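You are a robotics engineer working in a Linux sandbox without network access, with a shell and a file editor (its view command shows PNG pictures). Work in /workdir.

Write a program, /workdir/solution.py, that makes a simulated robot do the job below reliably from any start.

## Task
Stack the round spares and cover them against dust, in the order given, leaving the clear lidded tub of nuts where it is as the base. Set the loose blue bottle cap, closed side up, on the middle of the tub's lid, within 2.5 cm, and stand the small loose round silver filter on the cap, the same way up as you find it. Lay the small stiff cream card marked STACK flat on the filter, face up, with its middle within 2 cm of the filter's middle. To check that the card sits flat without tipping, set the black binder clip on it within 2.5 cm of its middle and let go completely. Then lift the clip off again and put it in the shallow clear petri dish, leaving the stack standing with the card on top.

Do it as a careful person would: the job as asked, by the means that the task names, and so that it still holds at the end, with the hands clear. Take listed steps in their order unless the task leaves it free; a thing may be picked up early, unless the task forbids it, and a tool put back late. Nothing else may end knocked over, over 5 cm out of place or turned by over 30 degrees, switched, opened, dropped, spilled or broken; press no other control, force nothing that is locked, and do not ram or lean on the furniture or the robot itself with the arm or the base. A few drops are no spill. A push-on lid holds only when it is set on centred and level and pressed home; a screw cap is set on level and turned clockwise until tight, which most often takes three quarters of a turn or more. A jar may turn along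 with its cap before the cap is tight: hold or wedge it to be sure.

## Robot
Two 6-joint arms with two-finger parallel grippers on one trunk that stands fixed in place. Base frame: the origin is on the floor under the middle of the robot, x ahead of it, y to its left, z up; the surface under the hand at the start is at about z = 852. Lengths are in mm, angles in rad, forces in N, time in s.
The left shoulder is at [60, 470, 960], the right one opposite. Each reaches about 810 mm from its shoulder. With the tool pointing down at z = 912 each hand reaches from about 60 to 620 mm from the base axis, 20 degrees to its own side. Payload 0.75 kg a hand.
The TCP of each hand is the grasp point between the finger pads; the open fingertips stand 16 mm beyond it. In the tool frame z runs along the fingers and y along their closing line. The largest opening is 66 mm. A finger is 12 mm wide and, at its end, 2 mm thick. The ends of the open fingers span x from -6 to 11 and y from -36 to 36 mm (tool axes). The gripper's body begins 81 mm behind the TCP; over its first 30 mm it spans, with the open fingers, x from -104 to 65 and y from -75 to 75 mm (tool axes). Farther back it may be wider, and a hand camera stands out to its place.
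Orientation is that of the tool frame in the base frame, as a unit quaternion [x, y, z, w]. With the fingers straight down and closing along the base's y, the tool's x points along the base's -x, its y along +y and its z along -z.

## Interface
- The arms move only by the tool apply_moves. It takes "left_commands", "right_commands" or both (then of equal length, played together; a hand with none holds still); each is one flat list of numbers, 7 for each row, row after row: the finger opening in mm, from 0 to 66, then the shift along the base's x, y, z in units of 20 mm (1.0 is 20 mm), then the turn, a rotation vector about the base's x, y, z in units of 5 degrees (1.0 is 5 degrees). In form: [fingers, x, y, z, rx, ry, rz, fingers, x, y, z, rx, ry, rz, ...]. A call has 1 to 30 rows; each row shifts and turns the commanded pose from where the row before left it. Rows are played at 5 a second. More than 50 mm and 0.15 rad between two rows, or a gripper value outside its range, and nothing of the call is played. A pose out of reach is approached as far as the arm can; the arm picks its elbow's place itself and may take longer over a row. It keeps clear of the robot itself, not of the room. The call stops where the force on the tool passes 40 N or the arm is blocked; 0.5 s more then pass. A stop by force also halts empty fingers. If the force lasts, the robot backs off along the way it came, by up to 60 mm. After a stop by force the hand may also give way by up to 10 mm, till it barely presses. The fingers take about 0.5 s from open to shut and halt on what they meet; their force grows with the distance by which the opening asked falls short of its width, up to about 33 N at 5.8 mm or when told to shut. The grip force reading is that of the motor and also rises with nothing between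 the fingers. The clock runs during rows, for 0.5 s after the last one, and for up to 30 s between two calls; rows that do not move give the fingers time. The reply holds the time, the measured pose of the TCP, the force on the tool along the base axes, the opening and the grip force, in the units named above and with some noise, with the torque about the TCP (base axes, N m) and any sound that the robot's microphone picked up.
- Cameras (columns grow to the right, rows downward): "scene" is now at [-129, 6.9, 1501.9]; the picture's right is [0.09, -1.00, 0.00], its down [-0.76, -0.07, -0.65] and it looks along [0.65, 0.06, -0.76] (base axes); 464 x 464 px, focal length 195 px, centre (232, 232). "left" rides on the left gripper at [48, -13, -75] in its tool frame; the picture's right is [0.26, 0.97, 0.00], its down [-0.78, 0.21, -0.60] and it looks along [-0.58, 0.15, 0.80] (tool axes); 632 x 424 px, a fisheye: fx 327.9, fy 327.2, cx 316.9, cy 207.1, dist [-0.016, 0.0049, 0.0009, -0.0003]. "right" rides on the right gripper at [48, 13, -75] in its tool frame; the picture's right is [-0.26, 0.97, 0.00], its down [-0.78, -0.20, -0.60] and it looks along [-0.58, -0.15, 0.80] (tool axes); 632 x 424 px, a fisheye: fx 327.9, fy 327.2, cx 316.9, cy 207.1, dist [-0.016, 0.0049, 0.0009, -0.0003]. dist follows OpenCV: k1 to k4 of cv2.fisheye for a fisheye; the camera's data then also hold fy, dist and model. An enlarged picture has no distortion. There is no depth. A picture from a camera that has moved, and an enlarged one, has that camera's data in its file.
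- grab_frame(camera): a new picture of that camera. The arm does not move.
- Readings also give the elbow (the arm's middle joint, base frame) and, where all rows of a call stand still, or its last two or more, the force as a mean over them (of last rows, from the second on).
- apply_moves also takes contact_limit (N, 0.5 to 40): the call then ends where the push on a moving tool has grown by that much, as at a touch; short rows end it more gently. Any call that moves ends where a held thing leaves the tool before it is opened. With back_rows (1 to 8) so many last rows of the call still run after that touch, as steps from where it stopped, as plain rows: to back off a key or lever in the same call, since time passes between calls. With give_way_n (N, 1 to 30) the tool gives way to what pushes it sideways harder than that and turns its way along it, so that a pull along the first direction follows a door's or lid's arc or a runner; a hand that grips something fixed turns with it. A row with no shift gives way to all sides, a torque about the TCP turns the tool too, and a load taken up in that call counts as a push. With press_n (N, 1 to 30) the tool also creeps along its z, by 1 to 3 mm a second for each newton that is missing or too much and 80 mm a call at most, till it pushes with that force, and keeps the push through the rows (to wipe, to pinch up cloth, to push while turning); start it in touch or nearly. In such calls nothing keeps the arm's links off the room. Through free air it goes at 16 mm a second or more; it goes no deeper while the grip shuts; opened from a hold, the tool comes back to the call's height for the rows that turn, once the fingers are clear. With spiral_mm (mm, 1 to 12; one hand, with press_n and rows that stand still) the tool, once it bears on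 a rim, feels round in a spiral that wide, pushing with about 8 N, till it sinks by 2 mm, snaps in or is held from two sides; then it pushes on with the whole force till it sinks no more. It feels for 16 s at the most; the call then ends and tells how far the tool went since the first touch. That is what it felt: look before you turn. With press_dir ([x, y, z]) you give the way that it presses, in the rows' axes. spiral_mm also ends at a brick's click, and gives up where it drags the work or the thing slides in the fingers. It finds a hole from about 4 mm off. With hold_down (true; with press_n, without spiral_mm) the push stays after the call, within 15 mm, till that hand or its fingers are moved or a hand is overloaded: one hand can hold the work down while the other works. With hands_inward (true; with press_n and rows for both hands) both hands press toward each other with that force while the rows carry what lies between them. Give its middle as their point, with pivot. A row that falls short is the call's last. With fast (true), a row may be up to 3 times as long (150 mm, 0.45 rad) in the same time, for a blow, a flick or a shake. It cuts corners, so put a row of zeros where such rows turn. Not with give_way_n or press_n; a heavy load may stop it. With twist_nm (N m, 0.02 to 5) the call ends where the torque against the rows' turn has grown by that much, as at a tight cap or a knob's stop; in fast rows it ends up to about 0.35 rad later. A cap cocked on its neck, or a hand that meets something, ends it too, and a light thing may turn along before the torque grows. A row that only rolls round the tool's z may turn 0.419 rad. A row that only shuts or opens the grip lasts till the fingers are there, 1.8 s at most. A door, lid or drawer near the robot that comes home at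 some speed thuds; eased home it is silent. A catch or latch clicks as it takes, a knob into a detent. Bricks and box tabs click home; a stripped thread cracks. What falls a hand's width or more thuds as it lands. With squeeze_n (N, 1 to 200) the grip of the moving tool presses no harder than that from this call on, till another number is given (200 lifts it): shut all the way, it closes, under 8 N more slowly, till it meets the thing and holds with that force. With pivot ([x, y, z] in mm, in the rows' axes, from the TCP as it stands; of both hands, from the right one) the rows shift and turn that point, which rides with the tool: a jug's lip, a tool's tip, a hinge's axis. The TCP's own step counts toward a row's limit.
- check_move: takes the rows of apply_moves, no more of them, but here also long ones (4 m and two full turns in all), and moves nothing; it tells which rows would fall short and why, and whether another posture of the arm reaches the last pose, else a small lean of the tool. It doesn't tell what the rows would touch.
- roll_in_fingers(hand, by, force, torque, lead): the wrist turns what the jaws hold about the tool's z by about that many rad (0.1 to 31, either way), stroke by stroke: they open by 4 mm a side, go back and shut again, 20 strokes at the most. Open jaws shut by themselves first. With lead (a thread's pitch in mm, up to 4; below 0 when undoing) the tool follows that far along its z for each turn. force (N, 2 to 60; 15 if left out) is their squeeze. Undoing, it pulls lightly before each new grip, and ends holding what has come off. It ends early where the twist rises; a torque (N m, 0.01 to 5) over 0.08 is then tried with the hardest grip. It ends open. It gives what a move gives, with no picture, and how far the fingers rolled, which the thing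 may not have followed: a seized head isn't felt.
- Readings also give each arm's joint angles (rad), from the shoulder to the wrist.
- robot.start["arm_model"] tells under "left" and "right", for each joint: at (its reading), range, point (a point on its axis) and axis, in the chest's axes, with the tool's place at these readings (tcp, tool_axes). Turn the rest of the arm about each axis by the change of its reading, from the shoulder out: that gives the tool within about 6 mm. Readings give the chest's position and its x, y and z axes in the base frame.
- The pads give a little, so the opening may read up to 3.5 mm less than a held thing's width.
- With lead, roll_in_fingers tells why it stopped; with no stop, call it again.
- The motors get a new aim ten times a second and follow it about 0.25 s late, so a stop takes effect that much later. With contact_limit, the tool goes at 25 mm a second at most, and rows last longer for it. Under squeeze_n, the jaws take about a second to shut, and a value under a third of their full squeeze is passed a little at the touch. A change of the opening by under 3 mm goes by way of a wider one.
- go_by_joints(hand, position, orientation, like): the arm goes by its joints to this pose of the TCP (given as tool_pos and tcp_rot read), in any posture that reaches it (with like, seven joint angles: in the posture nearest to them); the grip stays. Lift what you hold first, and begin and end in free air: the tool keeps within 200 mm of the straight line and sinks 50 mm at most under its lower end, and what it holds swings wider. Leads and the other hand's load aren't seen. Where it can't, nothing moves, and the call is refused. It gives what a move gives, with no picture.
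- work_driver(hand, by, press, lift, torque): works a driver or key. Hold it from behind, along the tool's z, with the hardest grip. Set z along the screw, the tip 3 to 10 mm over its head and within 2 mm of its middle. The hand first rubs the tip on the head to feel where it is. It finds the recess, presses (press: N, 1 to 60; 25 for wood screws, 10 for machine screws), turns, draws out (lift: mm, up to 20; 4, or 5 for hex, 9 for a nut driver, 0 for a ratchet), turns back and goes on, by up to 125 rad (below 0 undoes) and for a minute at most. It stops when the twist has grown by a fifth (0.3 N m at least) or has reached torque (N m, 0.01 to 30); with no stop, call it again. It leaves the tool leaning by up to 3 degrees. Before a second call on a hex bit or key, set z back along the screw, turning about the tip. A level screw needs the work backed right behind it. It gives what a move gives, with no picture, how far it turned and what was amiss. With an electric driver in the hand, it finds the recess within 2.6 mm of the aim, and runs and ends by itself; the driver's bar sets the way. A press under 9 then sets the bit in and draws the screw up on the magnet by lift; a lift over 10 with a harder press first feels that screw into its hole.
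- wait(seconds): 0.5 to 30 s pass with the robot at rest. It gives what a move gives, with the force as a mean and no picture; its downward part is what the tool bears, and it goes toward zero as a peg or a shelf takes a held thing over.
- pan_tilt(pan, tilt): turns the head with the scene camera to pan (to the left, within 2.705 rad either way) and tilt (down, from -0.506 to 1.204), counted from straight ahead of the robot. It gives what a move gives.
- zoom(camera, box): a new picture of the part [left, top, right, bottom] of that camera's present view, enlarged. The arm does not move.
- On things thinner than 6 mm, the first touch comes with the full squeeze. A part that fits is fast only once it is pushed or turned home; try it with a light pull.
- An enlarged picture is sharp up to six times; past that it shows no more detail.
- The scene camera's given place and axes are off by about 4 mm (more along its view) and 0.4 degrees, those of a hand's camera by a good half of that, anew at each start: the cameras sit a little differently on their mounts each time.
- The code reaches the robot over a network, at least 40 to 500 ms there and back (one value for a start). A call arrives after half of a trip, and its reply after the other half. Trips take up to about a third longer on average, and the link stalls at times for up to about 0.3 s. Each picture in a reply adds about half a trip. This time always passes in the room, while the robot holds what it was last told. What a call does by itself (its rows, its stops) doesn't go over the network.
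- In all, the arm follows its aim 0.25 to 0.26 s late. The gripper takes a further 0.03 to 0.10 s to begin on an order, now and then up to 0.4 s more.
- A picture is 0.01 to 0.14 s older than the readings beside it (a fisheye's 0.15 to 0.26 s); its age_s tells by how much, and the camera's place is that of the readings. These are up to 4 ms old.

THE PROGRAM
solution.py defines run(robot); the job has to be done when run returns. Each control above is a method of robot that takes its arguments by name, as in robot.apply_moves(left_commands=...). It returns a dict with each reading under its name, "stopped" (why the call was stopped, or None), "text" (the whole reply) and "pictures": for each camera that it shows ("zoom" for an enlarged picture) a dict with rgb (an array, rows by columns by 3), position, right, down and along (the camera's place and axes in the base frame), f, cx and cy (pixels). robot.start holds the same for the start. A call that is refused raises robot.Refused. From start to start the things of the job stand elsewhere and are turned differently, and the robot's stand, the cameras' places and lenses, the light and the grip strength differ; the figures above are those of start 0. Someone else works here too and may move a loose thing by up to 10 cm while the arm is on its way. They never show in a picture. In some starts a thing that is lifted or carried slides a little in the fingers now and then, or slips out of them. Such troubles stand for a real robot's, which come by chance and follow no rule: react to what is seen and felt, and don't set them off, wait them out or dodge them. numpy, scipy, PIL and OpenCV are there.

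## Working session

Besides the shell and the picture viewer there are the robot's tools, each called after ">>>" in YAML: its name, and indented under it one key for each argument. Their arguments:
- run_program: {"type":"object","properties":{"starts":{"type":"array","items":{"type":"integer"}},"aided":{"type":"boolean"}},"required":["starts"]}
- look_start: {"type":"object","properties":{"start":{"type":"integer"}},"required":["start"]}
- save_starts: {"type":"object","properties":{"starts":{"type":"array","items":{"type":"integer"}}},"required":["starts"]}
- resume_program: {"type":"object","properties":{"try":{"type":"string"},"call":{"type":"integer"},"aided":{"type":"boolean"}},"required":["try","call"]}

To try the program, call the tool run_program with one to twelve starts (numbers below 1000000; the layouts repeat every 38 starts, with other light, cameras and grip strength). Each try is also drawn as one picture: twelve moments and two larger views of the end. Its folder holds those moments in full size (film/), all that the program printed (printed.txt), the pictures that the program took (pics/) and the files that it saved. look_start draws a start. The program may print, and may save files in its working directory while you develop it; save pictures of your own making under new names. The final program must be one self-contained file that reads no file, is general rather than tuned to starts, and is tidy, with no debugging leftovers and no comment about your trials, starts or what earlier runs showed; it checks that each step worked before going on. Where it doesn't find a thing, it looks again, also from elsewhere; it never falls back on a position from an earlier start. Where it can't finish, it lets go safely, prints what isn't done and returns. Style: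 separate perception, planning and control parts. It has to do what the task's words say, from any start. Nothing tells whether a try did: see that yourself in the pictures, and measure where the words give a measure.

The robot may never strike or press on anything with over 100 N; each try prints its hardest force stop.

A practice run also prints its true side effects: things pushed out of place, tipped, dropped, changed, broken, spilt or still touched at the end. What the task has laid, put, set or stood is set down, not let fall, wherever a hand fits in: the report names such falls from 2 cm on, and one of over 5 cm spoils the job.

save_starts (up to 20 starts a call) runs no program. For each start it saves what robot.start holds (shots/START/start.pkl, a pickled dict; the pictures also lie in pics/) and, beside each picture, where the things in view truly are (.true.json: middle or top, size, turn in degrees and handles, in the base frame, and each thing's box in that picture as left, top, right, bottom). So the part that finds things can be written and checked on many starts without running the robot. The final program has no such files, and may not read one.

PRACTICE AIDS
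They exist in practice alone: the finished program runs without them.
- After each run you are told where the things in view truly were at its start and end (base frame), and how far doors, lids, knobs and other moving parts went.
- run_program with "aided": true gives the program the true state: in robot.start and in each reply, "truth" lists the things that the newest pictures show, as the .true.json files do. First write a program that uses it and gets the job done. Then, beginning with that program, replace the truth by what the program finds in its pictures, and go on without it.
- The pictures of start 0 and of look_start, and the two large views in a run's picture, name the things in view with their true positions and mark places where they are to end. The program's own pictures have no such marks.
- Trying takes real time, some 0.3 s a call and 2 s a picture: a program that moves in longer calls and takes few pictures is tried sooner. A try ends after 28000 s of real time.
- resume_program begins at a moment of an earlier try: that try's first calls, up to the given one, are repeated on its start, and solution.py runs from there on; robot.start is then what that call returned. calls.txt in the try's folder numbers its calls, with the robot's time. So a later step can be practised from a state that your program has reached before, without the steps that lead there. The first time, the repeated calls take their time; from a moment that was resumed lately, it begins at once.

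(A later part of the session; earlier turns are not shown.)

>>> run_program:
  starts: [2,13,27,7,21,4,5,8,11,14,16,17]
  aided: true

```text
start 2: the program ran to its end; ended at 498 s after 244 calls; force stops 0; side effects: none; picture: runs/016_start2/film.png
truly, at the start (base frame, mm): cap middle [600.0, 250.0, 865.0], turned -90.0 degrees; tub lid middle [435.0, 42.0, 973.0], turned 167.0 degrees; spare filter middle [424.0, 308.0, 863.0], turned 78.0 degrees; sample card middle [420.0, -205.0, 918.0], turned -90.0 degrees; binder clip middle [481.0, -87.0, 858.0], turned 51.0 degrees; weighing dish top [454.0, 217.0, 856.0], turned 18.0 degrees; tub of tube nuts middle [435.0, 42.0, 911.0], turned 167.0 degrees; petri dish middle [454.0, 217.0, 859.0], turned 18.0 degrees; clip jaw middle [480.0, -86.0, 864.0], turned to -0.0 degrees (shut 0.0, open 35.0); box of nitrile gloves middle [420.0, -270.0, 885.0], turned -90.0 degrees; mains connector middle [554.0, -61.0, 860.0], turned 0.0 degrees; tool drawer middle [443.0, 220.0, 719.0], slid to 0.0 (shut 0.0, open 360.0); result slip middle [547.0, -290.0, 852.0], its own corners [[522.0, -210.0, 852.0], [522.0, -370.0, 852.0], [572.0, -370.0, 853.0], [572.0, -210.0, 852.0]], 100% lying open; left toolbox latch middle [582.0, -389.0, 991.0], turned to -0.0 degrees (shut 0.0, open 100.0); pen middle [587.0, -300.0, 857.0], turned -90.0 degrees; calibration record middle [662.0, -97.0, 852.0], its own corners [[588.0, 8.0, 852.0], [588.0, -202.0, 852.0], [736.0, -202.0, 852.0], [736.0, 8.0, 853.0]], 100% lying open
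truly, at the end (base frame, mm): cap middle [437.0, 41.0, 987.0], turned -127.0 degrees; tub lid middle [434.0, 43.0, 973.0], turned 167.0 degrees; spare filter middle [436.0, 45.0, 1011.0], turned 76.0 degrees; sample card middle [436.0, 45.0, 1023.0], turned -65.0 degrees; binder clip middle [453.0, 214.0, 862.0], turned -87.0 degrees; weighing dish top [451.0, 210.0, 856.0], turned 17.0 degrees; left toolbox latch middle [582.0, -389.0, 991.0], turned to -0.0 degrees (shut 0.0, open 100.0); box of nitrile gloves middle [420.0, -270.0, 885.0], turned -90.0 degrees; right lid latch middle [298.0, 685.0, 978.0], turned to 90.0 degrees (shut 0.0, open 90.0); clip jaw middle [454.0, 214.0, 868.0], turned to -0.0 degrees (shut 0.0, open 35.0); petri dish middle [451.0, 210.0, 859.0], turned 17.0 degrees; mains adaptor middle [554.0, -436.0, 873.0], turned -90.0 degrees
truly, parts that move: clip jaw turns from 0 (shut) to 35 (open) degrees: -0 at the start, -0 to -0 on the way, -0 at the end; tool drawer slides from 0 (shut) to 360 (open) mm: 0 at the start, 0 to 0 on the way, 0 at the end; left toolbox latch turns from 0 (shut) to 100 (open) degrees: -0 at the start, -0 to -0 on the way, -0 at the end; right lid latch turns from 0 (shut) to 90 (open) degrees: 90 at the start, 90 to 90 on the way, 90 at the end
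the left hand has lost what it held; trying again
The stack stands with the card on top, and the clip is in the dish.

start 13: the program ran to its end; ended at 502 s after 227 calls; force stops 0; side effects: none; picture: runs/016_start13/film.png
truly, at the start (base frame, mm): cap middle [550.0, 250.0, 865.0], turned -90.0 degrees; tub lid middle [622.0, 99.0, 973.0], turned -3.0 degrees; spare filter middle [453.0, 388.0, 863.0], turned 23.0 degrees; sample card middle [370.0, -205.0, 918.0], turned -90.0 degrees; binder clip middle [420.0, -95.0, 858.0], turned 139.0 degrees; weighing dish top [412.0, -5.0, 856.0], turned 104.0 degrees; clip jaw middle [419.0, -96.0, 864.0], turned to -0.0 degrees (shut 0.0, open 35.0); petri dish middle [412.0, -5.0, 859.0], turned 104.0 degrees; box of nitrile gloves middle [370.0, -270.0, 885.0], turned -90.0 degrees; mains connector middle [504.0, -61.0, 860.0], turned 0.0 degrees; tub of tube nuts middle [622.0, 99.0, 911.0], turned -3.0 degrees; tube nut middle [607.0, 111.0, 862.0], turned 43.0 degrees; tube nut middle [606.0, 88.0, 862.0], turned 66.0 degrees; tool drawer middle [393.0, 220.0, 719.0], slid to 0.0 (shut 0.0, open 360.0); result slip middle [497.0, -290.0, 852.0], its own corners [[472.0, -210.0, 852.0], [472.0, -370.0, 852.0], [522.0, -370.0, 853.0], [522.0, -210.0, 852.0]], 100% lying open; tube nut middle [627.0, 81.0, 862.0], turned 89.0 degrees
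truly, at the end (base frame, mm): cap middle [622.0, 100.0, 987.0], turned -121.0 degrees; tub lid middle [620.0, 100.0, 973.0], turned -3.0 degrees; spare filter middle [620.0, 102.0, 1011.0], turned -31.0 degrees; sample card middle [615.0, 101.0, 1023.0], turned -69.0 degrees; binder clip middle [421.0, -6.0, 862.0], turned 67.0 degrees; weighing dish top [411.0, -3.0, 856.0], turned 105.0 degrees; left toolbox latch middle [532.0, -389.0, 991.0], turned to -0.0 degrees (shut 0.0, open 100.0); box of nitrile gloves middle [370.0, -270.0, 885.0], turned -90.0 degrees; right lid latch middle [248.0, 685.0, 978.0], turned to 90.0 degrees (shut 0.0, open 90.0); mains adaptor middle [504.0, -436.0, 873.0], turned -90.0 degrees; toolbox lid middle [629.0, -510.0, 1020.0], turned to -0.0 degrees (shut 0.0, open 105.0); right toolbox latch middle [542.0, -629.0, 991.0], turned to -0.0 degrees (shut 0.0, open 100.0); toolbox handle middle [648.0, -509.0, 1033.0], turned to -0.0 degrees (shut 0.0, open 95.0); result slip middle [497.0, -290.0, 852.0], its own corners [[472.0, -210.0, 852.0], [472.0, -370.0, 852.0], [522.0, -370.0, 853.0], [522.0, -210.0, 852.0]], 100% lying open; adaptor connector middle [490.0, -555.0, 860.0], turned -90.0 degrees; pen middle [537.0, -300.0, 857.0], turned -90.0 degrees
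truly, parts that move: clip jaw turns from 0 (shut) to 35 (open) degrees: -0 at the start, -0 to -0 on the way, -0 at the end; tool drawer slides from 0 (shut) to 360 (open) mm: 0 at the start, 0 to 0 on the way, 0 at the end; right lid latch turns from 0 (shut) to 90 (open) degrees: 90 at the start, 90 to 90 on the way, 90 at the end; left toolbox latch turns from 0 (shut) to 100 (open) degrees: -0 at the start, -0 to -0 on the way, -0 at the end; toolbox lid turns from 0 (shut) to 105 (open) degrees: -0 at the start, -0 to -0 on the way, -0 at the end; right toolbox latch turns from 0 (shut) to 100 (open) degrees: -0 at the start, -0 to -0 on the way, -0 at the end; toolbox handle turns from 0 (shut) to 95 (open) degrees: -0 at the start, -0 to -0 on the way, -0 at the end
The stack stands with the card on top, and the clip is in the dish.

start 27: the program ran to its end; ended at 437 s after 227 calls; force stops 0; side effects: none; picture: runs/016_start27/film.png
truly, at the start (base frame, mm): cap middle [600.0, 250.0, 865.0], turned -90.0 degrees; tub lid middle [661.0, 86.0, 973.0], turned -65.0 degrees; spare filter middle [487.0, 218.0, 863.0], turned -175.0 degrees; sample card middle [420.0, -205.0, 918.0], turned -90.0 degrees; binder clip middle [507.0, -60.0, 858.0], turned -82.0 degrees; weighing dish top [486.0, 39.0, 856.0], turned 141.0 degrees; pump button middle [274.0, 747.0, 1042.0], slid to -0.0 (shut 0.0, open 2.0); right lid latch middle [298.0, 685.0, 978.0], turned to 90.0 degrees (shut 0.0, open 90.0); printer flap middle [273.0, 795.0, 985.0], turned to 0.0 degrees (shut 0.0, open 80.0); print button middle [275.0, 842.0, 1042.0], slid to -0.0 (shut 0.0, open 2.0); ignite key middle [295.0, 917.0, 1128.0], slid to -0.0 (shut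 0.0, open 2.0); power button middle [275.0, 813.0, 914.0], slid to -0.0 (shut 0.0, open 2.0); analyser lid middle [330.0, 932.0, 1181.0], turned to 183.5 degrees (shut 0.0, open 184.0); box of nitrile gloves middle [420.0, -270.0, 885.0], turned -90.0 degrees; heater switch middle [297.0, 982.0, 1134.0], turned to -11.0 degrees (shut -11.0, open 11.0); clip jaw middle [507.0, -60.0, 864.0], turned to -0.0 degrees (shut 0.0, open 35.0)
truly, at the end (base frame, mm): cap middle [649.0, 95.0, 987.0], turned -83.0 degrees; tub lid middle [658.0, 89.0, 973.0], turned -65.0 degrees; spare filter middle [646.0, 94.0, 1011.0], turned 162.0 degrees; sample card middle [643.0, 93.0, 1023.0], turned -60.0 degrees; binder clip middle [486.0, 39.0, 862.0], turned -164.0 degrees; weighing dish top [486.0, 39.0, 856.0], turned 141.0 degrees; box of nitrile gloves middle [420.0, -270.0, 885.0], turned -90.0 degrees; left toolbox latch middle [582.0, -389.0, 991.0], turned to -0.0 degrees (shut 0.0, open 100.0); right lid latch middle [298.0, 685.0, 978.0], turned to 90.0 degrees (shut 0.0, open 90.0); mains adaptor middle [554.0, -436.0, 873.0], turned -90.0 degrees
truly, parts that move: pump button slides from 0 (shut) to 2 (open) mm: -0 at the start, -0 to -0 on the way, -0 at the end; right lid latch turns from 0 (shut) to 90 (open) degrees: 90 at the start, 90 to 90 on the way, 90 at the end; printer flap turns from 0 (shut) to 80 (open) degrees: 0 at the start, 0 to 0 on the way, 0 at the end; print button slides from 0 (shut) to 2 (open) mm: -0 at the start, -0 to -0 on the way, -0 at the end; ignite key slides from 0 (shut) to 2 (open) mm: -0 at the start, -0 to -0 on the way, -0 at the end; power button slides from 0 (shut) to 2 (open) mm: -0 at the start, -0 to -0 on the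 way, -0 at the end; analyser lid turns from 0 (shut) to 184 (open) degrees: 183.5 at the start, 183.5 to 183.5 on the way, 183.5 at the end; heater switch turns from -11 (shut) to 11 (open) degrees: -11 at the start, -11 to -11 on the way, -11 at the end
The stack stands with the card on top, and the clip is in the dish.

start 7: the program ran to its end; ended at 443 s after 228 calls; force stops 0; side effects: none; picture: runs/016_start7/film.png
truly, at the start (base frame, mm): cap middle [650.0, 200.0, 865.0], turned -90.0 degrees; tub lid middle [620.0, 85.0, 973.0], turned -155.0 degrees; spare filter middle [504.0, 265.0, 863.0], turned 32.0 degrees; sample card middle [470.0, -255.0, 918.0], turned -90.0 degrees; weighing dish top [402.0, 49.0, 856.0], turned -121.0 degrees; read key middle [343.0, 755.0, 1128.0], slid to -0.0 (shut 0.0, open 2.0); pump button middle [324.0, 697.0, 1042.0], slid to -0.0 (shut 0.0, open 2.0); span key middle [344.0, 792.0, 1128.0], slid to -0.0 (shut 0.0, open 2.0); zero key middle [344.0, 829.0, 1128.0], slid to -0.0 (shut 0.0, open 2.0); right lid latch middle [348.0, 635.0, 978.0], turned to 90.0 degrees (shut 0.0, open 90.0); print button middle [325.0, 792.0, 1042.0], slid to -0.0 (shut 0.0, open 2.0); printer flap middle [323.0, 745.0, 985.0], turned to -0.0 degrees (shut 0.0, open 80.0); ignite key middle [345.0, 867.0, 1128.0], slid to -0.0 (shut 0.0, open 2.0); analyser lid middle [380.0, 882.0, 1181.0], turned to 183.5 degrees (shut 0.0, open 184.0); petri dish middle [402.0, 49.0, 859.0], turned -121.0 degrees; heater switch middle [347.0, 932.0, 1134.0], turned to -11.0 degrees (shut -11.0, open 11.0)
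truly, at the end (base frame, mm): cap middle [617.0, 89.0, 987.0], turned -84.0 degrees; tub lid middle [619.0, 86.0, 973.0], turned -154.0 degrees; spare filter middle [617.0, 90.0, 1011.0], turned 47.0 degrees; sample card middle [616.0, 90.0, 1023.0], turned -76.0 degrees; binder clip middle [400.0, 49.0, 862.0], turned -174.0 degrees; weighing dish top [396.0, 50.0, 856.0], turned -121.0 degrees; right lid latch middle [348.0, 635.0, 978.0], turned to 90.0 degrees (shut 0.0, open 90.0); box of nitrile gloves middle [470.0, -320.0, 885.0], turned -90.0 degrees; left toolbox latch middle [632.0, -439.0, 991.0], turned to -0.0 degrees (shut 0.0, open 100.0); printer flap middle [323.0, 745.0, 985.0], turned to -0.0 degrees (shut 0.0, open 80.0)
truly, parts that move: read key slides from 0 (shut) to 2 (open) mm: -0 at the start, -0 to -0 on the way, -0 at the end; pump button slides from 0 (shut) to 2 (open) mm: -0 at the start, -0 to -0 on the way, -0 at the end; span key slides from 0 (shut) to 2 (open) mm: -0 at the start, -0 to -0 on the way, -0 at the end; zero key slides from 0 (shut) to 2 (open) mm: -0 at the start, -0 to -0 on the way, -0 at the end; right lid latch turns from 0 (shut) to 90 (open) degrees: 90 at the start, 90 to 90 on the way, 90 at the end; print button slides from 0 (shut) to 2 (open) mm: -0 at the start, -0 to -0 on the way, -0 at the end; printer flap turns from 0 (shut) to 80 (open) degrees: -0 at the start, -0 to -0 on the way, -0 at the end; ignite key slides from 0 (shut) to 2 (open) mm: -0 at the start, -0 to -0 on the way, -0 at the end
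The stack stands with the card on top, and the clip is in the dish.

start 21: the program ran to its end; ended at 479 s after 230 calls; force stops 0; side effects: none; picture: runs/016_start21/film.png
truly, at the start (base frame, mm): cap middle [600.0, 250.0, 865.0], turned -90.0 degrees; tub lid middle [681.0, 103.0, 973.0], turned 89.0 degrees; spare filter middle [372.0, 292.0, 863.0], turned 91.0 degrees; sample card middle [420.0, -205.0, 918.0], turned -90.0 degrees; binder clip middle [633.0, -256.0, 858.0], turned -153.0 degrees; weighing dish top [347.0, 112.0, 856.0], turned 88.0 degrees; pump button middle [274.0, 747.0, 1042.0], slid to -0.0 (shut 0.0, open 2.0); right lid latch middle [298.0, 685.0, 978.0], turned to 90.0 degrees (shut 0.0, open 90.0); read key middle [293.0, 805.0, 1128.0], slid to -0.0 (shut 0.0, open 2.0); span key middle [294.0, 842.0, 1128.0], slid to -0.0 (shut 0.0, open 2.0); printer flap middle [273.0, 795.0, 985.0], turned to -0.0 degrees (shut 0.0, open 80.0); print button middle [275.0, 842.0, 1042.0], slid to -0.0 (shut 0.0, open 2.0); zero key middle [294.0, 879.0, 1128.0], slid to -0.0 (shut 0.0, open 2.0); power button middle [275.0, 813.0, 914.0], slid to -0.0 (shut 0.0, open 2.0); box of nitrile gloves middle [420.0, -270.0, 885.0], turned -90.0 degrees; analyser lid middle [330.0, 932.0, 1181.0], turned to 183.5 degrees (shut 0.0, open 184.0)
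truly, at the end (base frame, mm): cap middle [668.0, 110.0, 987.0], turned -84.0 degrees; tub lid middle [680.0, 103.0, 973.0], turned 89.0 degrees; spare filter middle [666.0, 111.0, 1011.0], turned 54.0 degrees; sample card middle [664.0, 113.0, 1023.0], turned -62.0 degrees; binder clip middle [350.0, 100.0, 862.0], turned 10.0 degrees; weighing dish top [347.0, 112.0, 856.0], turned 88.0 degrees; box of nitrile gloves middle [420.0, -270.0, 885.0], turned -90.0 degrees; left toolbox latch middle [582.0, -389.0, 991.0], turned to -0.0 degrees (shut 0.0, open 100.0); right lid latch middle [298.0, 685.0, 978.0], turned to 90.0 degrees (shut 0.0, open 90.0); mains adaptor middle [554.0, -436.0, 873.0], turned -90.0 degrees
truly, parts that move: pump button slides from 0 (shut) to 2 (open) mm: -0 at the start, -0 to -0 on the way, -0 at the end; right lid latch turns from 0 (shut) to 90 (open) degrees: 90 at the start, 90 to 90 on the way, 90 at the end; read key slides from 0 (shut) to 2 (open) mm: -0 at the start, -0 to -0 on the way, -0 at the end; span key slides from 0 (shut) to 2 (open) mm: -0 at the start, -0 to -0 on the way, -0 at the end; printer flap turns from 0 (shut) to 80 (open) degrees: -0 at the start, -0 to -0 on the way, -0 at the end; print button slides from 0 (shut) to 2 (open) mm: -0 at the start, -0 to -0 on the way, -0 at the end; zero key slides from 0 (shut) to 2 (open) mm: -0 at the start, -0 to -0 on the way, -0 at the end; power button slides from 0 (shut) to 2 (open) mm: -0 at the start, -0 to -0 on the way, -0 at the end
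the filter is not where it was; trying again
The stack stands with the card on top, and the clip is in the dish.

start 4: the program ran to its end; ended at 356 s after 191 calls; force stops 0; side effects: none; picture: runs/016_start4/film.png
truly, at the start (base frame, mm): cap middle [650.0, 300.0, 865.0], turned -90.0 degrees; tub lid middle [647.0, 178.0, 973.0], turned 60.0 degrees; spare filter middle [470.0, 424.0, 863.0], turned 51.0 degrees; sample card middle [470.0, -155.0, 918.0], turned -90.0 degrees; binder clip middle [544.0, -8.0, 858.0], turned -136.0 degrees; weighing dish top [400.0, 214.0, 856.0], turned 54.0 degrees; pump button middle [323.0, 797.0, 1042.0], slid to -0.0 (shut 0.0, open 2.0); right lid latch middle [348.0, 735.0, 978.0], turned to 90.0 degrees (shut 0.0, open 90.0); printer flap middle [322.0, 845.0, 985.0], turned to 0.0 degrees (shut 0.0, open 80.0); print button middle [325.0, 892.0, 1042.0], slid to -0.0 (shut 0.0, open 2.0); box of nitrile gloves middle [470.0, -220.0, 885.0], turned -90.0 degrees; analyser lid middle [380.0, 982.0, 1181.0], turned to 183.5 degrees (shut 0.0, open 184.0); clip jaw middle [545.0, -9.0, 864.0], turned to -0.0 degrees (shut 0.0, open 35.0); dust cap middle [320.0, 996.0, 916.0], turned -91.0 degrees; petri dish middle [400.0, 214.0, 859.0], turned 54.0 degrees; mains connector middle [604.0, -11.0, 860.0], turned 0.0 degrees
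truly, at the end (base frame, mm): cap middle [648.0, 176.0, 987.0], turned -91.0 degrees; tub lid middle [645.0, 179.0, 973.0], turned 60.0 degrees; spare filter middle [646.0, 178.0, 1011.0], turned 52.0 degrees; sample card middle [643.0, 178.0, 1023.0], turned -61.0 degrees; binder clip middle [397.0, 221.0, 862.0], turned -160.0 degrees; weighing dish top [400.0, 214.0, 856.0], turned 54.0 degrees; clip jaw middle [397.0, 221.0, 868.0], turned to -0.0 degrees (shut 0.0, open 35.0); box of nitrile gloves middle [470.0, -220.0, 885.0], turned -90.0 degrees; petri dish middle [400.0, 214.0, 859.0], turned 54.0 degrees; left toolbox latch middle [632.0, -339.0, 991.0], turned to -0.0 degrees (shut 0.0, open 100.0); right lid latch middle [348.0, 735.0, 978.0], turned to 90.0 degrees (shut 0.0, open 90.0)
truly, parts that move: pump button slides from 0 (shut) to 2 (open) mm: -0 at the start, -0 to -0 on the way, -0 at the end; right lid latch turns from 0 (shut) to 90 (open) degrees: 90 at the start, 90 to 90 on the way, 90 at the end; printer flap turns from 0 (shut) to 80 (open) degrees: 0 at the start, 0 to 0 on the way, 0 at the end; print button slides from 0 (shut) to 2 (open) mm: -0 at the start, -0 to -0 on the way, -0 at the end; analyser lid turns from 0 (shut) to 184 (open) degrees: 183.5 at the start, 183.5 to 183.5 on the way, 183.5 at the end; clip jaw turns from 0 (shut) to 35 (open) degrees: -0 at the start, -0 to -0 on the way, -0 at the end; left toolbox latch turns from 0 (shut) to 100 (open) degrees: -0 at the start, -0 to -0 on the way, -0 at the end; tool drawer slides from 0 (shut) to 360 (open) mm: 0 at the start, 0 to 0 on the way, 0 at the end
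The stack stands with the card on top, and the clip is in the dish.

start 5: the program ran to its end; ended at 404 s after 218 calls; force stops 0; side effects: none; picture: runs/016_start5/film.png
truly, at the start (base frame, mm): cap middle [550.0, 250.0, 865.0], turned -90.0 degrees; tub lid middle [540.0, 127.0, 973.0], turned 172.0 degrees; spare filter middle [478.0, 366.0, 863.0], turned 3.0 degrees; sample card middle [370.0, -205.0, 918.0], turned -90.0 degrees; binder clip middle [381.0, -114.0, 858.0], turned -11.0 degrees; weighing dish top [354.0, 71.0, 856.0], turned -173.0 degrees; read key middle [243.0, 805.0, 1128.0], slid to -0.0 (shut 0.0, open 2.0); span key middle [244.0, 842.0, 1128.0], slid to -0.0 (shut 0.0, open 2.0); pump button middle [224.0, 747.0, 1042.0], slid to -0.0 (shut 0.0, open 2.0); right lid latch middle [248.0, 685.0, 978.0], turned to 90.0 degrees (shut 0.0, open 90.0); printer flap middle [223.0, 795.0, 985.0], turned to 0.0 degrees (shut 0.0, open 80.0); analyser lid middle [280.0, 932.0, 1181.0], turned to 183.5 degrees (shut 0.0, open 184.0); clip jaw middle [381.0, -113.0, 864.0], turned to -0.0 degrees (shut 0.0, open 35.0); box of nitrile gloves middle [370.0, -270.0, 885.0], turned -90.0 degrees; power button middle [225.0, 813.0, 914.0], slid to -0.0 (shut 0.0, open 2.0); petri dish middle [354.0, 71.0, 859.0], turned -173.0 degrees
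truly, at the end (base frame, mm): cap middle [540.0, 127.0, 987.0], turned -79.0 degrees; tub lid middle [536.0, 131.0, 973.0], turned 171.0 degrees; spare filter middle [540.0, 128.0, 1011.0], turned 3.0 degrees; sample card middle [382.0, -232.0, 918.0], turned -91.0 degrees; weighing dish top [354.0, 71.0, 856.0], turned -173.0 degrees; left toolbox latch middle [532.0, -389.0, 991.0], turned to -0.0 degrees (shut 0.0, open 100.0); box of nitrile gloves middle [369.0, -242.0, 885.0], turned -90.0 degrees; right lid latch middle [248.0, 685.0, 978.0], turned to 90.0 degrees (shut 0.0, open 90.0); mains adaptor middle [504.0, -436.0, 873.0], turned -90.0 degrees; toolbox lid middle [629.0, -510.0, 1020.0], turned to -0.0 degrees (shut 0.0, open 105.0); right toolbox latch middle [542.0, -629.0, 991.0], turned to -0.0 degrees (shut 0.0, open 100.0); tube cap middle [588.0, 518.0, 953.0], turned -90.0 degrees; result slip middle [497.0, -290.0, 852.0], its own corners [[472.0, -210.0, 852.0], [472.0, -370.0, 852.0], [522.0, -370.0, 853.0], [522.0, -210.0, 852.0]], 100% lying open; toolbox handle middle [648.0, -509.0, 1033.0], turned to -0.0 degrees (shut 0.0, open 95.0); tube cap middle [588.0, 560.0, 953.0], turned -90.0 degrees; pen middle [537.0, -300.0, 857.0], turned -90.0 degrees
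truly, parts that move: read key slides from 0 (shut) to 2 (open) mm: -0 at the start, -0 to -0 on the way, -0 at the end; span key slides from 0 (shut) to 2 (open) mm: -0 at the start, -0 to -0 on the way, -0 at the end; pump button slides from 0 (shut) to 2 (open) mm: -0 at the start, -0 to -0 on the way, -0 at the end; right lid latch turns from 0 (shut) to 90 (open) degrees: 90 at the start, 90 to 90 on the way, 90 at the end; printer flap turns from 0 (shut) to 80 (open) degrees: 0 at the start, 0 to 0 on the way, 0 at the end; analyser lid turns from 0 (shut) to 184 (open) degrees: 183.5 at the start, 183.5 to 183.5 on the way, 183.5 at the end; clip jaw turns from 0 (shut) to 35 (open) degrees: -0 at the start, -0 to -0 on the way, -0 at the end; power button slides from 0 (shut) to 2 (open) mm: -0 at the start, -0 to -0 on the way, -0 at the end
the card is not where it was; trying again
the left hand has lost what it held; trying again
Stopped: the card cannot be found
Not done: the card on the filter
Not done: the clip on the card
Not done: the clip on the dish

start 8: the program ran to its end; ended at 501 s after 223 calls; force stops 0; side effects: none; picture: runs/016_start8/film.png
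truly, at the start (base frame, mm): cap middle [600.0, 200.0, 865.0], turned -90.0 degrees; tub lid middle [564.0, 61.0, 973.0], turned -44.0 degrees; spare filter middle [490.0, 284.0, 863.0], turned 118.0 degrees; sample card middle [420.0, -255.0, 918.0], turned -90.0 degrees; binder clip middle [477.0, -159.0, 858.0], turned 172.0 degrees; weighing dish top [378.0, 144.0, 856.0], turned -126.0 degrees; span key middle [294.0, 792.0, 1128.0], slid to -0.0 (shut 0.0, open 2.0); pump button middle [274.0, 697.0, 1042.0], slid to -0.0 (shut 0.0, open 2.0); zero key middle [294.0, 829.0, 1128.0], slid to -0.0 (shut 0.0, open 2.0); print button middle [275.0, 792.0, 1042.0], slid to -0.0 (shut 0.0, open 2.0); ignite key middle [295.0, 867.0, 1128.0], slid to -0.0 (shut 0.0, open 2.0); right lid latch middle [298.0, 635.0, 978.0], turned to 90.0 degrees (shut 0.0, open 90.0); analyser lid middle [330.0, 882.0, 1181.0], turned to 183.5 degrees (shut 0.0, open 184.0); printer flap middle [273.0, 745.0, 985.0], turned to 0.0 degrees (shut 0.0, open 80.0); heater switch middle [297.0, 932.0, 1134.0], turned to -11.0 degrees (shut -11.0, open 11.0); clip jaw middle [477.0, -159.0, 864.0], turned to -0.0 degrees (shut 0.0, open 35.0)
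truly, at the end (base frame, mm): cap middle [563.0, 62.0, 987.0], turned -87.0 degrees; tub lid middle [562.0, 62.0, 973.0], turned -44.0 degrees; spare filter middle [565.0, 61.0, 1011.0], turned 118.0 degrees; sample card middle [562.0, 62.0, 1023.0], turned -77.0 degrees; binder clip middle [381.0, 147.0, 862.0], turned -178.0 degrees; weighing dish top [386.0, 147.0, 856.0], turned -126.0 degrees; right lid latch middle [298.0, 635.0, 978.0], turned to 90.0 degrees (shut 0.0, open 90.0); box of nitrile gloves middle [420.0, -320.0, 885.0], turned -90.0 degrees; left toolbox latch middle [582.0, -439.0, 991.0], turned to -0.0 degrees (shut 0.0, open 100.0); printer flap middle [273.0, 745.0, 985.0], turned to 0.0 degrees (shut 0.0, open 80.0); clip jaw middle [381.0, 146.0, 868.0], turned to -0.0 degrees (shut 0.0, open 35.0); petri dish middle [386.0, 147.0, 859.0], turned -126.0 degrees
truly, parts that move: span key slides from 0 (shut) to 2 (open) mm: -0 at the start, -0 to -0 on the way, -0 at the end; pump button slides from 0 (shut) to 2 (open) mm: -0 at the start, -0 to -0 on the way, -0 at the end; zero key slides from 0 (shut) to 2 (open) mm: -0 at the start, -0 to -0 on the way, -0 at the end; print button slides from 0 (shut) to 2 (open) mm: -0 at the start, -0 to -0 on the way, -0 at the end; ignite key slides from 0 (shut) to 2 (open) mm: -0 at the start, -0 to -0 on the way, -0 at the end; right lid latch turns from 0 (shut) to 90 (open) degrees: 90 at the start, 90 to 90 on the way, 90 at the end; analyser lid turns from 0 (shut) to 184 (open) degrees: 183.5 at the start, 183.5 to 183.5 on the way, 183.5 at the end; printer flap turns from 0 (shut) to 80 (open) degrees: 0 at the start, 0 to 0 on the way, 0 at the end
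The stack stands with the card on top, and the clip is in the dish.

start 11: the program ran to its end; ended at 457 s after 192 calls; force stops 0; side effects: none; picture: runs/016_start11/film.png
truly, at the start (base frame, mm): cap middle [650.0, 300.0, 865.0], turned -90.0 degrees; tub lid middle [664.0, 173.0, 973.0], turned 154.0 degrees; spare filter middle [557.0, 365.0, 863.0], turned -85.0 degrees; sample card middle [470.0, -155.0, 918.0], turned -90.0 degrees; binder clip middle [553.0, -28.0, 858.0], turned 41.0 degrees; weighing dish top [483.0, 157.0, 856.0], turned 15.0 degrees; petri dish middle [483.0, 157.0, 859.0], turned 15.0 degrees; box of nitrile gloves middle [470.0, -220.0, 885.0], turned -90.0 degrees; clip jaw middle [552.0, -27.0, 864.0], turned to -0.0 degrees (shut 0.0, open 35.0); tub of tube nuts middle [664.0, 173.0, 911.0], turned 154.0 degrees; tube nut middle [647.0, 181.0, 862.0], turned 154.0 degrees; mains connector middle [604.0, -11.0, 860.0], turned 0.0 degrees; tube nut middle [651.0, 159.0, 862.0], turned 177.0 degrees; tool drawer middle [493.0, 270.0, 719.0], slid to 0.0 (shut 0.0, open 360.0); tube nut middle [683.0, 176.0, 862.0], turned -137.0 degrees; result slip middle [597.0, -240.0, 852.0], its own corners [[572.0, -160.0, 852.0], [572.0, -320.0, 852.0], [622.0, -320.0, 853.0], [622.0, -160.0, 852.0]], 100% lying open
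truly, at the end (base frame, mm): cap middle [662.0, 173.0, 987.0], turned -53.0 degrees; tub lid middle [661.0, 175.0, 973.0], turned 154.0 degrees; spare filter middle [661.0, 174.0, 1011.0], turned -70.0 degrees; sample card middle [661.0, 174.0, 1023.0], turned -59.0 degrees; binder clip middle [483.0, 151.0, 862.0], turned 25.0 degrees; weighing dish top [480.0, 156.0, 856.0], turned 15.0 degrees; box of nitrile gloves middle [470.0, -220.0, 885.0], turned -90.0 degrees; left toolbox latch middle [632.0, -339.0, 991.0], turned to -0.0 degrees (shut 0.0, open 100.0); right lid latch middle [348.0, 735.0, 978.0], turned to 90.0 degrees (shut 0.0, open 90.0)
truly, parts that move: clip jaw turns from 0 (shut) to 35 (open) degrees: -0 at the start, -0 to -0 on the way, -0 at the end; tool drawer slides from 0 (shut) to 360 (open) mm: 0 at the start, 0 to 0 on the way, 0 at the end; right lid latch turns from 0 (shut) to 90 (open) degrees: 90 at the start, 90 to 90 on the way, 90 at the end; left toolbox latch turns from 0 (shut) to 100 (open) degrees: -0 at the start, -0 to -0 on the way, -0 at the end; toolbox lid turns from 0 (shut) to 105 (open) degrees: -0 at the start, -0 to -0 on the way, -0 at the end; toolbox handle turns from 0 (shut) to 95 (open) degrees: -0 at the start, -0 to -0 on the way, -0 at the end
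the clip is not where it was; trying again
The stack stands with the card on top, and the clip is in the dish.

start 14: the program ran to its end; ended at 376 s after 195 calls; force stops 0; side effects: none; picture: runs/016_start14/film.png
truly, at the start (base frame, mm): cap middle [550.0, 250.0, 865.0], turned -90.0 degrees; tub lid middle [587.0, 134.0, 973.0], turned 146.0 degrees; spare filter middle [316.0, 267.0, 863.0], turned 42.0 degrees; sample card middle [370.0, -205.0, 918.0], turned -90.0 degrees; binder clip middle [447.0, -56.0, 858.0], turned 148.0 degrees; weighing dish top [339.0, 142.0, 856.0], turned -10.0 degrees; span key middle [244.0, 842.0, 1128.0], slid to -0.0 (shut 0.0, open 2.0); pump button middle [224.0, 747.0, 1042.0], slid to -0.0 (shut 0.0, open 2.0); print button middle [225.0, 842.0, 1042.0], slid to -0.0 (shut 0.0, open 2.0); right lid latch middle [248.0, 685.0, 978.0], turned to 90.0 degrees (shut 0.0, open 90.0); printer flap middle [223.0, 795.0, 985.0], turned to 0.0 degrees (shut 0.0, open 80.0); analyser lid middle [280.0, 932.0, 1181.0], turned to 183.5 degrees (shut 0.0, open 184.0); box of nitrile gloves middle [370.0, -270.0, 885.0], turned -90.0 degrees; clip jaw middle [447.0, -57.0, 864.0], turned to -0.0 degrees (shut 0.0, open 35.0); power button middle [225.0, 813.0, 914.0], slid to -0.0 (shut 0.0, open 2.0); mains connector middle [504.0, -61.0, 860.0], turned 0.0 degrees
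truly, at the end (base frame, mm): cap middle [585.0, 133.0, 987.0], turned -83.0 degrees; tub lid middle [584.0, 138.0, 973.0], turned 146.0 degrees; spare filter middle [587.0, 135.0, 1011.0], turned 23.0 degrees; sample card middle [582.0, 134.0, 1023.0], turned -60.0 degrees; binder clip middle [346.0, 147.0, 862.0], turned -173.0 degrees; weighing dish top [346.0, 144.0, 856.0], turned -10.0 degrees; left toolbox latch middle [532.0, -389.0, 991.0], turned to -0.0 degrees (shut 0.0, open 100.0); box of nitrile gloves middle [370.0, -270.0, 885.0], turned -90.0 degrees; right lid latch middle [248.0, 685.0, 978.0], turned to 90.0 degrees (shut 0.0, open 90.0); mains adaptor middle [504.0, -436.0, 873.0], turned -90.0 degrees; clip jaw middle [346.0, 146.0, 868.0], turned to -0.0 degrees (shut 0.0, open 35.0); toolbox lid middle [629.0, -510.0, 1020.0], turned to -0.0 degrees (shut 0.0, open 105.0); tube cap middle [588.0, 518.0, 953.0], turned -90.0 degrees; right toolbox latch middle [542.0, -629.0, 991.0], turned to -0.0 degrees (shut 0.0, open 100.0); toolbox handle middle [648.0, -509.0, 1033.0], turned to -0.0 degrees (shut 0.0, open 95.0); petri dish middle [346.0, 144.0, 859.0], turned -10.0 degrees
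truly, parts that move: span key slides from 0 (shut) to 2 (open) mm: -0 at the start, -0 to -0 on the way, -0 at the end; pump button slides from 0 (shut) to 2 (open) mm: -0 at the start, -0 to -0 on the way, -0 at the end; print button slides from 0 (shut) to 2 (open) mm: -0 at the start, -0 to -0 on the way, -0 at the end; right lid latch turns from 0 (shut) to 90 (open) degrees: 90 at the start, 90 to 90 on the way, 90 at the end; printer flap turns from 0 (shut) to 80 (open) degrees: 0 at the start, 0 to 0 on the way, 0 at the end; analyser lid turns from 0 (shut) to 184 (open) degrees: 183.5 at the start, 183.5 to 183.5 on the way, 183.5 at the end; clip jaw turns from 0 (shut) to 35 (open) degrees: -0 at the start, -0 to -0 on the way, -0 at the end; power button slides from 0 (shut) to 2 (open) mm: -0 at the start, -0 to -0 on the way, -0 at the end
The stack stands with the card on top, and the clip is in the dish.

start 16: the program ran to its end; ended at 461 s after 224 calls; force stops 0; side effects: none; picture: runs/016_start16/film.png
truly, at the start (base frame, mm): cap middle [550.0, 250.0, 865.0], turned -90.0 degrees; tub lid middle [628.0, 76.0, 973.0], turned 2.0 degrees; spare filter middle [437.0, 292.0, 863.0], turned -59.0 degrees; sample card middle [370.0, -205.0, 918.0], turned -90.0 degrees; binder clip middle [469.0, -149.0, 858.0], turned -123.0 degrees; weighing dish top [376.0, 71.0, 856.0], turned 89.0 degrees; pump button middle [223.0, 747.0, 1042.0], slid to -0.0 (shut 0.0, open 2.0); zero key middle [244.0, 879.0, 1128.0], slid to -0.0 (shut 0.0, open 2.0); print button middle [225.0, 842.0, 1042.0], slid to -0.0 (shut 0.0, open 2.0); ignite key middle [245.0, 917.0, 1128.0], slid to -0.0 (shut 0.0, open 2.0); right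 lid latch middle [248.0, 685.0, 978.0], turned to 90.0 degrees (shut 0.0, open 90.0); printer flap middle [222.0, 795.0, 985.0], turned to 0.0 degrees (shut 0.0, open 80.0); analyser lid middle [280.0, 932.0, 1181.0], turned to 183.5 degrees (shut 0.0, open 184.0); heater switch middle [247.0, 982.0, 1134.0], turned to -11.0 degrees (shut -11.0, open 11.0); box of nitrile gloves middle [370.0, -270.0, 885.0], turned -90.0 degrees; power button middle [225.0, 813.0, 914.0], slid to -0.0 (shut 0.0, open 2.0)
truly, at the end (base frame, mm): cap middle [616.0, 84.0, 987.0], turned -76.0 degrees; tub lid middle [626.0, 78.0, 973.0], turned 1.0 degrees; spare filter middle [617.0, 86.0, 1011.0], turned -44.0 degrees; sample card middle [616.0, 86.0, 1023.0], turned -60.0 degrees; binder clip middle [375.0, 67.0, 862.0], turned 8.0 degrees; weighing dish top [373.0, 71.0, 856.0], turned 89.0 degrees; left toolbox latch middle [532.0, -389.0, 991.0], turned to -0.0 degrees (shut 0.0, open 100.0); box of nitrile gloves middle [370.0, -270.0, 885.0], turned -90.0 degrees; right lid latch middle [248.0, 685.0, 978.0], turned to 90.0 degrees (shut 0.0, open 90.0); mains adaptor middle [504.0, -436.0, 873.0], turned -90.0 degrees; toolbox lid middle [629.0, -510.0, 1020.0], turned to -0.0 degrees (shut 0.0, open 105.0); right toolbox latch middle [542.0, -629.0, 991.0], turned to -0.0 degrees (shut 0.0, open 100.0); toolbox handle middle [648.0, -509.0, 1033.0], turned to -0.0 degrees (shut 0.0, open 95.0); tube cap middle [588.0, 518.0, 953.0], turned -90.0 degrees; result slip middle [497.0, -290.0, 852.0], its own corners [[472.0, -210.0, 852.0], [472.0, -370.0, 852.0], [522.0, -370.0, 853.0], [522.0, -210.0, 852.0]], 100% lying open; adaptor connector middle [490.0, -555.0,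 860.0], turned -90.0 degrees
truly, parts that move: pump button slides from 0 (shut) to 2 (open) mm: -0 at the start, -0 to -0 on the way, -0 at the end; zero key slides from 0 (shut) to 2 (open) mm: -0 at the start, -0 to -0 on the way, -0 at the end; print button slides from 0 (shut) to 2 (open) mm: -0 at the start, -0 to -0 on the way, -0 at the end; ignite key slides from 0 (shut) to 2 (open) mm: -0 at the start, -0 to -0 on the way, -0 at the end; right lid latch turns from 0 (shut) to 90 (open) degrees: 90 at the start, 90 to 90 on the way, 90 at the end; printer flap turns from 0 (shut) to 80 (open) degrees: 0 at the start, 0 to 0 on the way, 0 at the end; analyser lid turns from 0 (shut) to 184 (open) degrees: 183.5 at the start, 183.5 to 183.5 on the way, 183.5 at the end; heater switch turns from -11 (shut) to 11 (open) degrees: -11 at the start, -11 to -11 on the way, -11 at the end
The stack stands with the card on top, and the clip is in the dish.

start 17: the program ran to its end; ended at 443 s after 190 calls; force stops 0; side effects: none; picture: runs/016_start17/film.png
truly, at the start (base frame, mm): cap middle [600.0, 200.0, 865.0], turned -90.0 degrees; tub lid middle [542.0, 68.0, 973.0], turned 81.0 degrees; spare filter middle [342.0, 177.0, 863.0], turned -79.0 degrees; sample card middle [420.0, -255.0, 918.0], turned -90.0 degrees; binder clip middle [423.0, -174.0, 858.0], turned 42.0 degrees; weighing dish top [466.0, -63.0, 856.0], turned -97.0 degrees; read key middle [293.0, 755.0, 1128.0], slid to -0.0 (shut 0.0, open 2.0); span key middle [294.0, 792.0, 1128.0], slid to -0.0 (shut 0.0, open 2.0); pump button middle [274.0, 697.0, 1042.0], slid to -0.0 (shut 0.0, open 2.0); print button middle [275.0, 792.0, 1042.0], slid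 to -0.0 (shut 0.0, open 2.0); printer flap middle [273.0, 745.0, 985.0], turned to 0.0 degrees (shut 0.0, open 80.0); analyser lid middle [330.0, 882.0, 1181.0], turned to 183.5 degrees (shut 0.0, open 184.0); right lid latch middle [298.0, 635.0, 978.0], turned to 90.0 degrees (shut 0.0, open 90.0); clip jaw middle [422.0, -173.0, 864.0], turned to -0.0 degrees (shut 0.0, open 35.0); box of nitrile gloves middle [420.0, -320.0, 885.0], turned -90.0 degrees; power button middle [275.0, 763.0, 914.0], slid to -0.0 (shut 0.0, open 2.0)
truly, at the end (base frame, mm): cap middle [541.0, 67.0, 987.0], turned -90.0 degrees; tub lid middle [541.0, 69.0, 973.0], turned 81.0 degrees; spare filter middle [540.0, 66.0, 1011.0], turned -102.0 degrees; sample card middle [538.0, 67.0, 1023.0], turned -76.0 degrees; binder clip middle [476.0, -63.0, 862.0], turned 67.0 degrees; weighing dish top [469.0, -57.0, 856.0], turned -97.0 degrees; right lid latch middle [298.0, 635.0, 978.0], turned to 90.0 degrees (shut 0.0, open 90.0); box of nitrile gloves middle [420.0, -320.0, 885.0], turned -90.0 degrees; left toolbox latch middle [582.0, -439.0, 991.0], turned to -0.0 degrees (shut 0.0, open 100.0); printer flap middle [273.0, 745.0, 985.0], turned to -0.0 degrees (shut 0.0, open 80.0); tube cap middle [638.0, 468.0, 953.0], turned -90.0 degrees
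truly, parts that move: read key slides from 0 (shut) to 2 (open) mm: -0 at the start, -0 to -0 on the way, -0 at the end; span key slides from 0 (shut) to 2 (open) mm: -0 at the start, -0 to -0 on the way, -0 at the end; pump button slides from 0 (shut) to 2 (open) mm: -0 at the start, -0 to -0 on the way, -0 at the end; print button slides from 0 (shut) to 2 (open) mm: -0 at the start, -0 to -0 on the way, -0 at the end; printer flap turns from 0 (shut) to 80 (open) degrees: 0 at the start, 0 to 0 on the way, -0 at the end; analyser lid turns from 0 (shut) to 184 (open) degrees: 183.5 at the start, 183.5 to 183.5 on the way, 183.5 at the end; right lid latch turns from 0 (shut) to 90 (open) degrees: 90 at the start, 90 to 90 on the way, 90 at the end; clip jaw turns from 0 (shut) to 35 (open) degrees: -0 at the start, -0 to -0 on the way, -0 at the end
The stack stands with the card on top, and the clip is in the dish.
```

```bash
cd /workdir; sed -n '/DONE filter/,$p' runs/016_start5/log.txt | sed 's/np.float64//g' | cut -c1-260; grep -h force runs/016_*/log.txt | head -30
```

```text
[96 t190 v23] DONE filter cap
[96 t190 v23] TRUE done ('filter', ([540.0, 128.0, 1011.0], 3.0, 0, [1000.0, 1022.0])) ('cap', ([540.0, 127.0, 987.0], -79.0, 0, [974.0, 1000.0]))
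[97 t190 v24] scene card 0.79 [0.06 0.   0.  ] 0.07
[98 t190 v25] scene filter 0.75 [-0.1  -0.06  0.  ] 0.00
[99 t190 v26] scene glove box 0.37 [-0.16  0.17  0.  ] -0.11
[99 t190 v26] plan card 2.32
[100 t190 v27] scene clip 0.50 [-1.13 -0.36  0.  ] -3.61
[104 t208 v28] scene card 0.32 [-1.78 -5.41  0.  ] 0.37
[105 t208 v29] scene card 0.31 [-1.76 -5.45  0.  ] 0.32
[105 t208 v29] MISHAP the card is not where it was
[106 t208 v30] TRUE mishap ('card', ([381.0, -290.0, 918.0], -90.0, 0, [918.0, 918.0])) ('filter', ([540.0, 128.0, 1011.0], 3.0, 0, [1000.0, 1022.0]))
[109 t220 v31] scene card 0.32 [-1.8  -5.42  0.  ] 0.34
[110 t220 v31] search card scene [((0.51), [372.0, -293.0, 918.0]), ((0.41), [526.0, -121.0, 918.0]), ((0.4), [387.0, -293.0, 918.0])]
[119 t220 v31] search card scene [((0.69), [381.0, -293.0, 918.0]), ((0.51), [368.0, -293.0, 918.0]), ((0.46), [392.0, -293.0, 918.0])]
[120 t220 v32] scene filter 0.75 [-0.02  0.05  0.  ] 0.00
[121 t220 v33] scene glove box 0.38 [ 0.37 -2.79  0.  ] 0.12
[121 t220 v33] plan card inf
[121 t220 v33] slide [((4.0), array([-0., 89.,  0.])), ((inf), array([-53.,  -0.,   0.])), ((inf), array([  0., -51.,   0.])), ((inf), array([35.,  0.,  0.]))]
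[126 t244 v33] pressed [ 0.44 -1.58  3.77] [ -0.2  113.85   0.  ]
[128 t253 v33] dragged [  3.93 105.36   4.44]
[132 t268 v34] scene card 0.16 [ 1.5  -1.62  0.  ] -0.36
[133 t268 v34] search card scene [((0.5), [372.0, -274.0, 918.0]), ((0.49), [383.0, -274.0, 918.0]), ((0.42), [568.0, -156.0, 918.0])]
[142 t268 v34] search card scene [((0.54), [371.0, -274.0, 918.0]), ((0.51), [383.0, -274.0, 918.0]), ((0.45), [387.0, -274.0, 918.0])]
[143 t268 v35] scene filter 0.77 [-0.06 -0.07  0.  ] 0.00
[144 t268 v36] scene glove box 0.36 [ 0.17 -0.3   0.  ] 0.06
[144 t268 v36] plan card inf
[144 t268 v36] slide [((3.8), array([-0., 70.,  0.])), ((6.6), array([-43.,  -0.,   0.])), ((inf), array([  0., -70.,   0.])), ((inf), array([45.,  0.,  0.]))]
[148 t290 v36] pressed [-1.32  0.61  3.06] [-0.27 95.3   0.  ]
[149 t296 v36] dragged [-1.8  92.78  2.57]
[153 t310 v37] scene card 0.17 [-0.55 -0.43  0.  ] 0.26
[154 t310 v37] search card scene [((0.53), [509.0, -121.0, 918.0]), ((0.52), [569.0, -121.0, 918.0]), ((0.51), [387.0, -235.0, 918.0])]
[155 t310 v38] scene filter 0.81 [0.07 0.04 0.  ] 0.00
[155 t310 v38] plan card 3.24
[156 t310 v39] scene clip 0.44 [0.02 0.49 0.  ] 0.10
[158 t322 v40] scene card 0.69 [0.04 0.11 0.  ] -0.18
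[161 t327 v40] settle 1.01
[162 t330 v40] eased [ 0.19 -0.3  -1.52]
[163 t333 v40] width 0.00
[166 t338 v41] TRUE lifted ('card', ([382.0, -232.0, 918.0], -91.0, 0, [918.0, 918.0])) ('filter', ([540.0, 128.0, 1011.0], 3.0, 0, [1000.0, 1022.0]))
[167 t338 v42] held card 0.56 [ 9.88 14.46  0.07] [-8.73 -3.96  2.36] 0.00
[167 t338 v42] place card 0.95
[169 t344 v43] close cap 0.46 [-2.17 -0.41  0.73] 0.00
[170 t344 v44] held card 0.14 [-0.34  0.35 -0.24] [ 0.34  1.09 -0.15] 0.00
[170 t344 v44] MISHAP the left hand has lost what it held
[171 t344 v45] TRUE mishap ('card', ([382.0, -232.0, 918.0], -91.0, 0, [918.0, 918.0])) ('filter', ([540.0, 128.0, 1011.0], 3.0, 0, [1000.0, 1022.0]))
[173 t352 v45] search card scene [((0.45), [535.0, -33.0, 918.0]), ((0.41), [542.0, -33.0, 918.0]), ((0.36), [543.0, -33.0, 918.0])]
[182 t352 v45] search card scene [((0.51), [387.0, -235.0, 918.0]), ((0.48), [371.0, -235.0, 918.0]), ((0.43), [568.0, -121.0, 918.0])]
[188 t363 v45] search card left [((0.12), [341.0, 103.0, 918.0]), ((0.09), [340.0, 80.0, 918.0]), ((0.09), [340.0, 80.0, 918.0])]
[194 t373 v45] search card right [((0.27), [539.0, -86.0, 918.0]), ((0.25), [565.0, -60.0, 918.0]), ((0.21), [580.0, -104.0, 918.0])]
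[200 t382 v45] search card left [((0.13), [612.0, 37.0, 918.0]), ((0.12), [509.0, 127.0, 918.0]), ((0.1), [541.0, 153.0, 918.0])]
[206 t388 v45] search card left []
[212 t396 v45] search card right [((0.27), [381.0, -212.0, 918.0]), ((0.27), [381.0, -196.0, 918.0]), ((0.2), [369.0, -217.0, 918.0])]
[218 t404 v45] search card right [((0.35), [552.0, -155.0, 918.0]), ((0.35), [580.0, -256.0, 918.0]), ((0.32), [463.0, -289.0, 918.0])]
[218 t404 v45] TROUBLE the card cannot be found
[218 t404 v45] cpu 67.76
[149 t357 v48] force left [29.6, -13.8, 5.3] q3 0.80
[167 t398 v56] force left [-26.2, 12.7, -8.2] q3 0.89
[35 t59 v-1] force right [-21.8, -12.4, -16.1] q3 0.82
[63 t131 v7] force left [27.2, -15.8, 4.3] q3 0.91
[70 t143 v10] force left [-22.9, 14.3, -4.4] q3 0.90
[133 t279 v38] force right [-22.6, -15.9, -5.5] q3 0.90
[136 t283 v39] force right [23.5, 14.8, -1.8] q3 1.09
[153 t319 v43] force right [17.9, 21.9, -1.4] q3 1.08
[198 t408 v61] force left [-24.1, 15.4, -8.8] q3 0.81
[202 t414 v62] force left [23.3, -12.5, 9.0] q3 0.82
[206 t422 v62] force left [27.7, -14.9, 7.9] q3 0.81
[38 t72 v-1] force right [-22.8, -12.2, -14.7] q3 0.88
[134 t321 v39] force left [-10.9, 25.6, 1.6] q3 0.75
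[135 t322 v39] force left [-9.7, 26.3, 1.7] q3 0.73
[141 t337 v40] force left [13.2, -28.7, -3.7] q3 0.86
[168 t355 v49] force left [9.7, -28.0, -2.8] q3 0.97
[200 t415 v62] force left [-3.8, 5.8, -4.8] q3 1.46
[104 t209 v24] force left [27.2, -16.7, 1.4] q3 0.84
[109 t216 v26] force left [25.9, -17.3, 1.9] q3 0.86
[193 t404 v58] force left [24.2, -15.4, 4.8] q3 0.92
[204 t429 v64] force left [-24.8, 15.1, -7.2] q3 0.77
[213 t444 v65] force left [25.0, -15.3, 4.4] q3 0.77
[89 t177 v19] force left [24.3, -17.1, 2.5] q3 0.80
[90 t178 v19] force left [24.0, -18.7, 1.3] q3 0.81
[91 t179 v19] force left [24.3, -15.8, 0.5] q3 0.81
[99 t192 v22] force left [-23.7, 18.7, -4.9] q3 0.80
[166 t324 v48] force left [-14.1, 23.3, 2.8] q3 0.96
[173 t338 v49] force left [14.9, -25.3, -6.4] q3 1.01
[184 t355 v53] force left [23.8, -16.6, 5.5] q3 0.82
[191 t366 v56] force left [-22.5, 15.3, -5.6] q3 0.85
```

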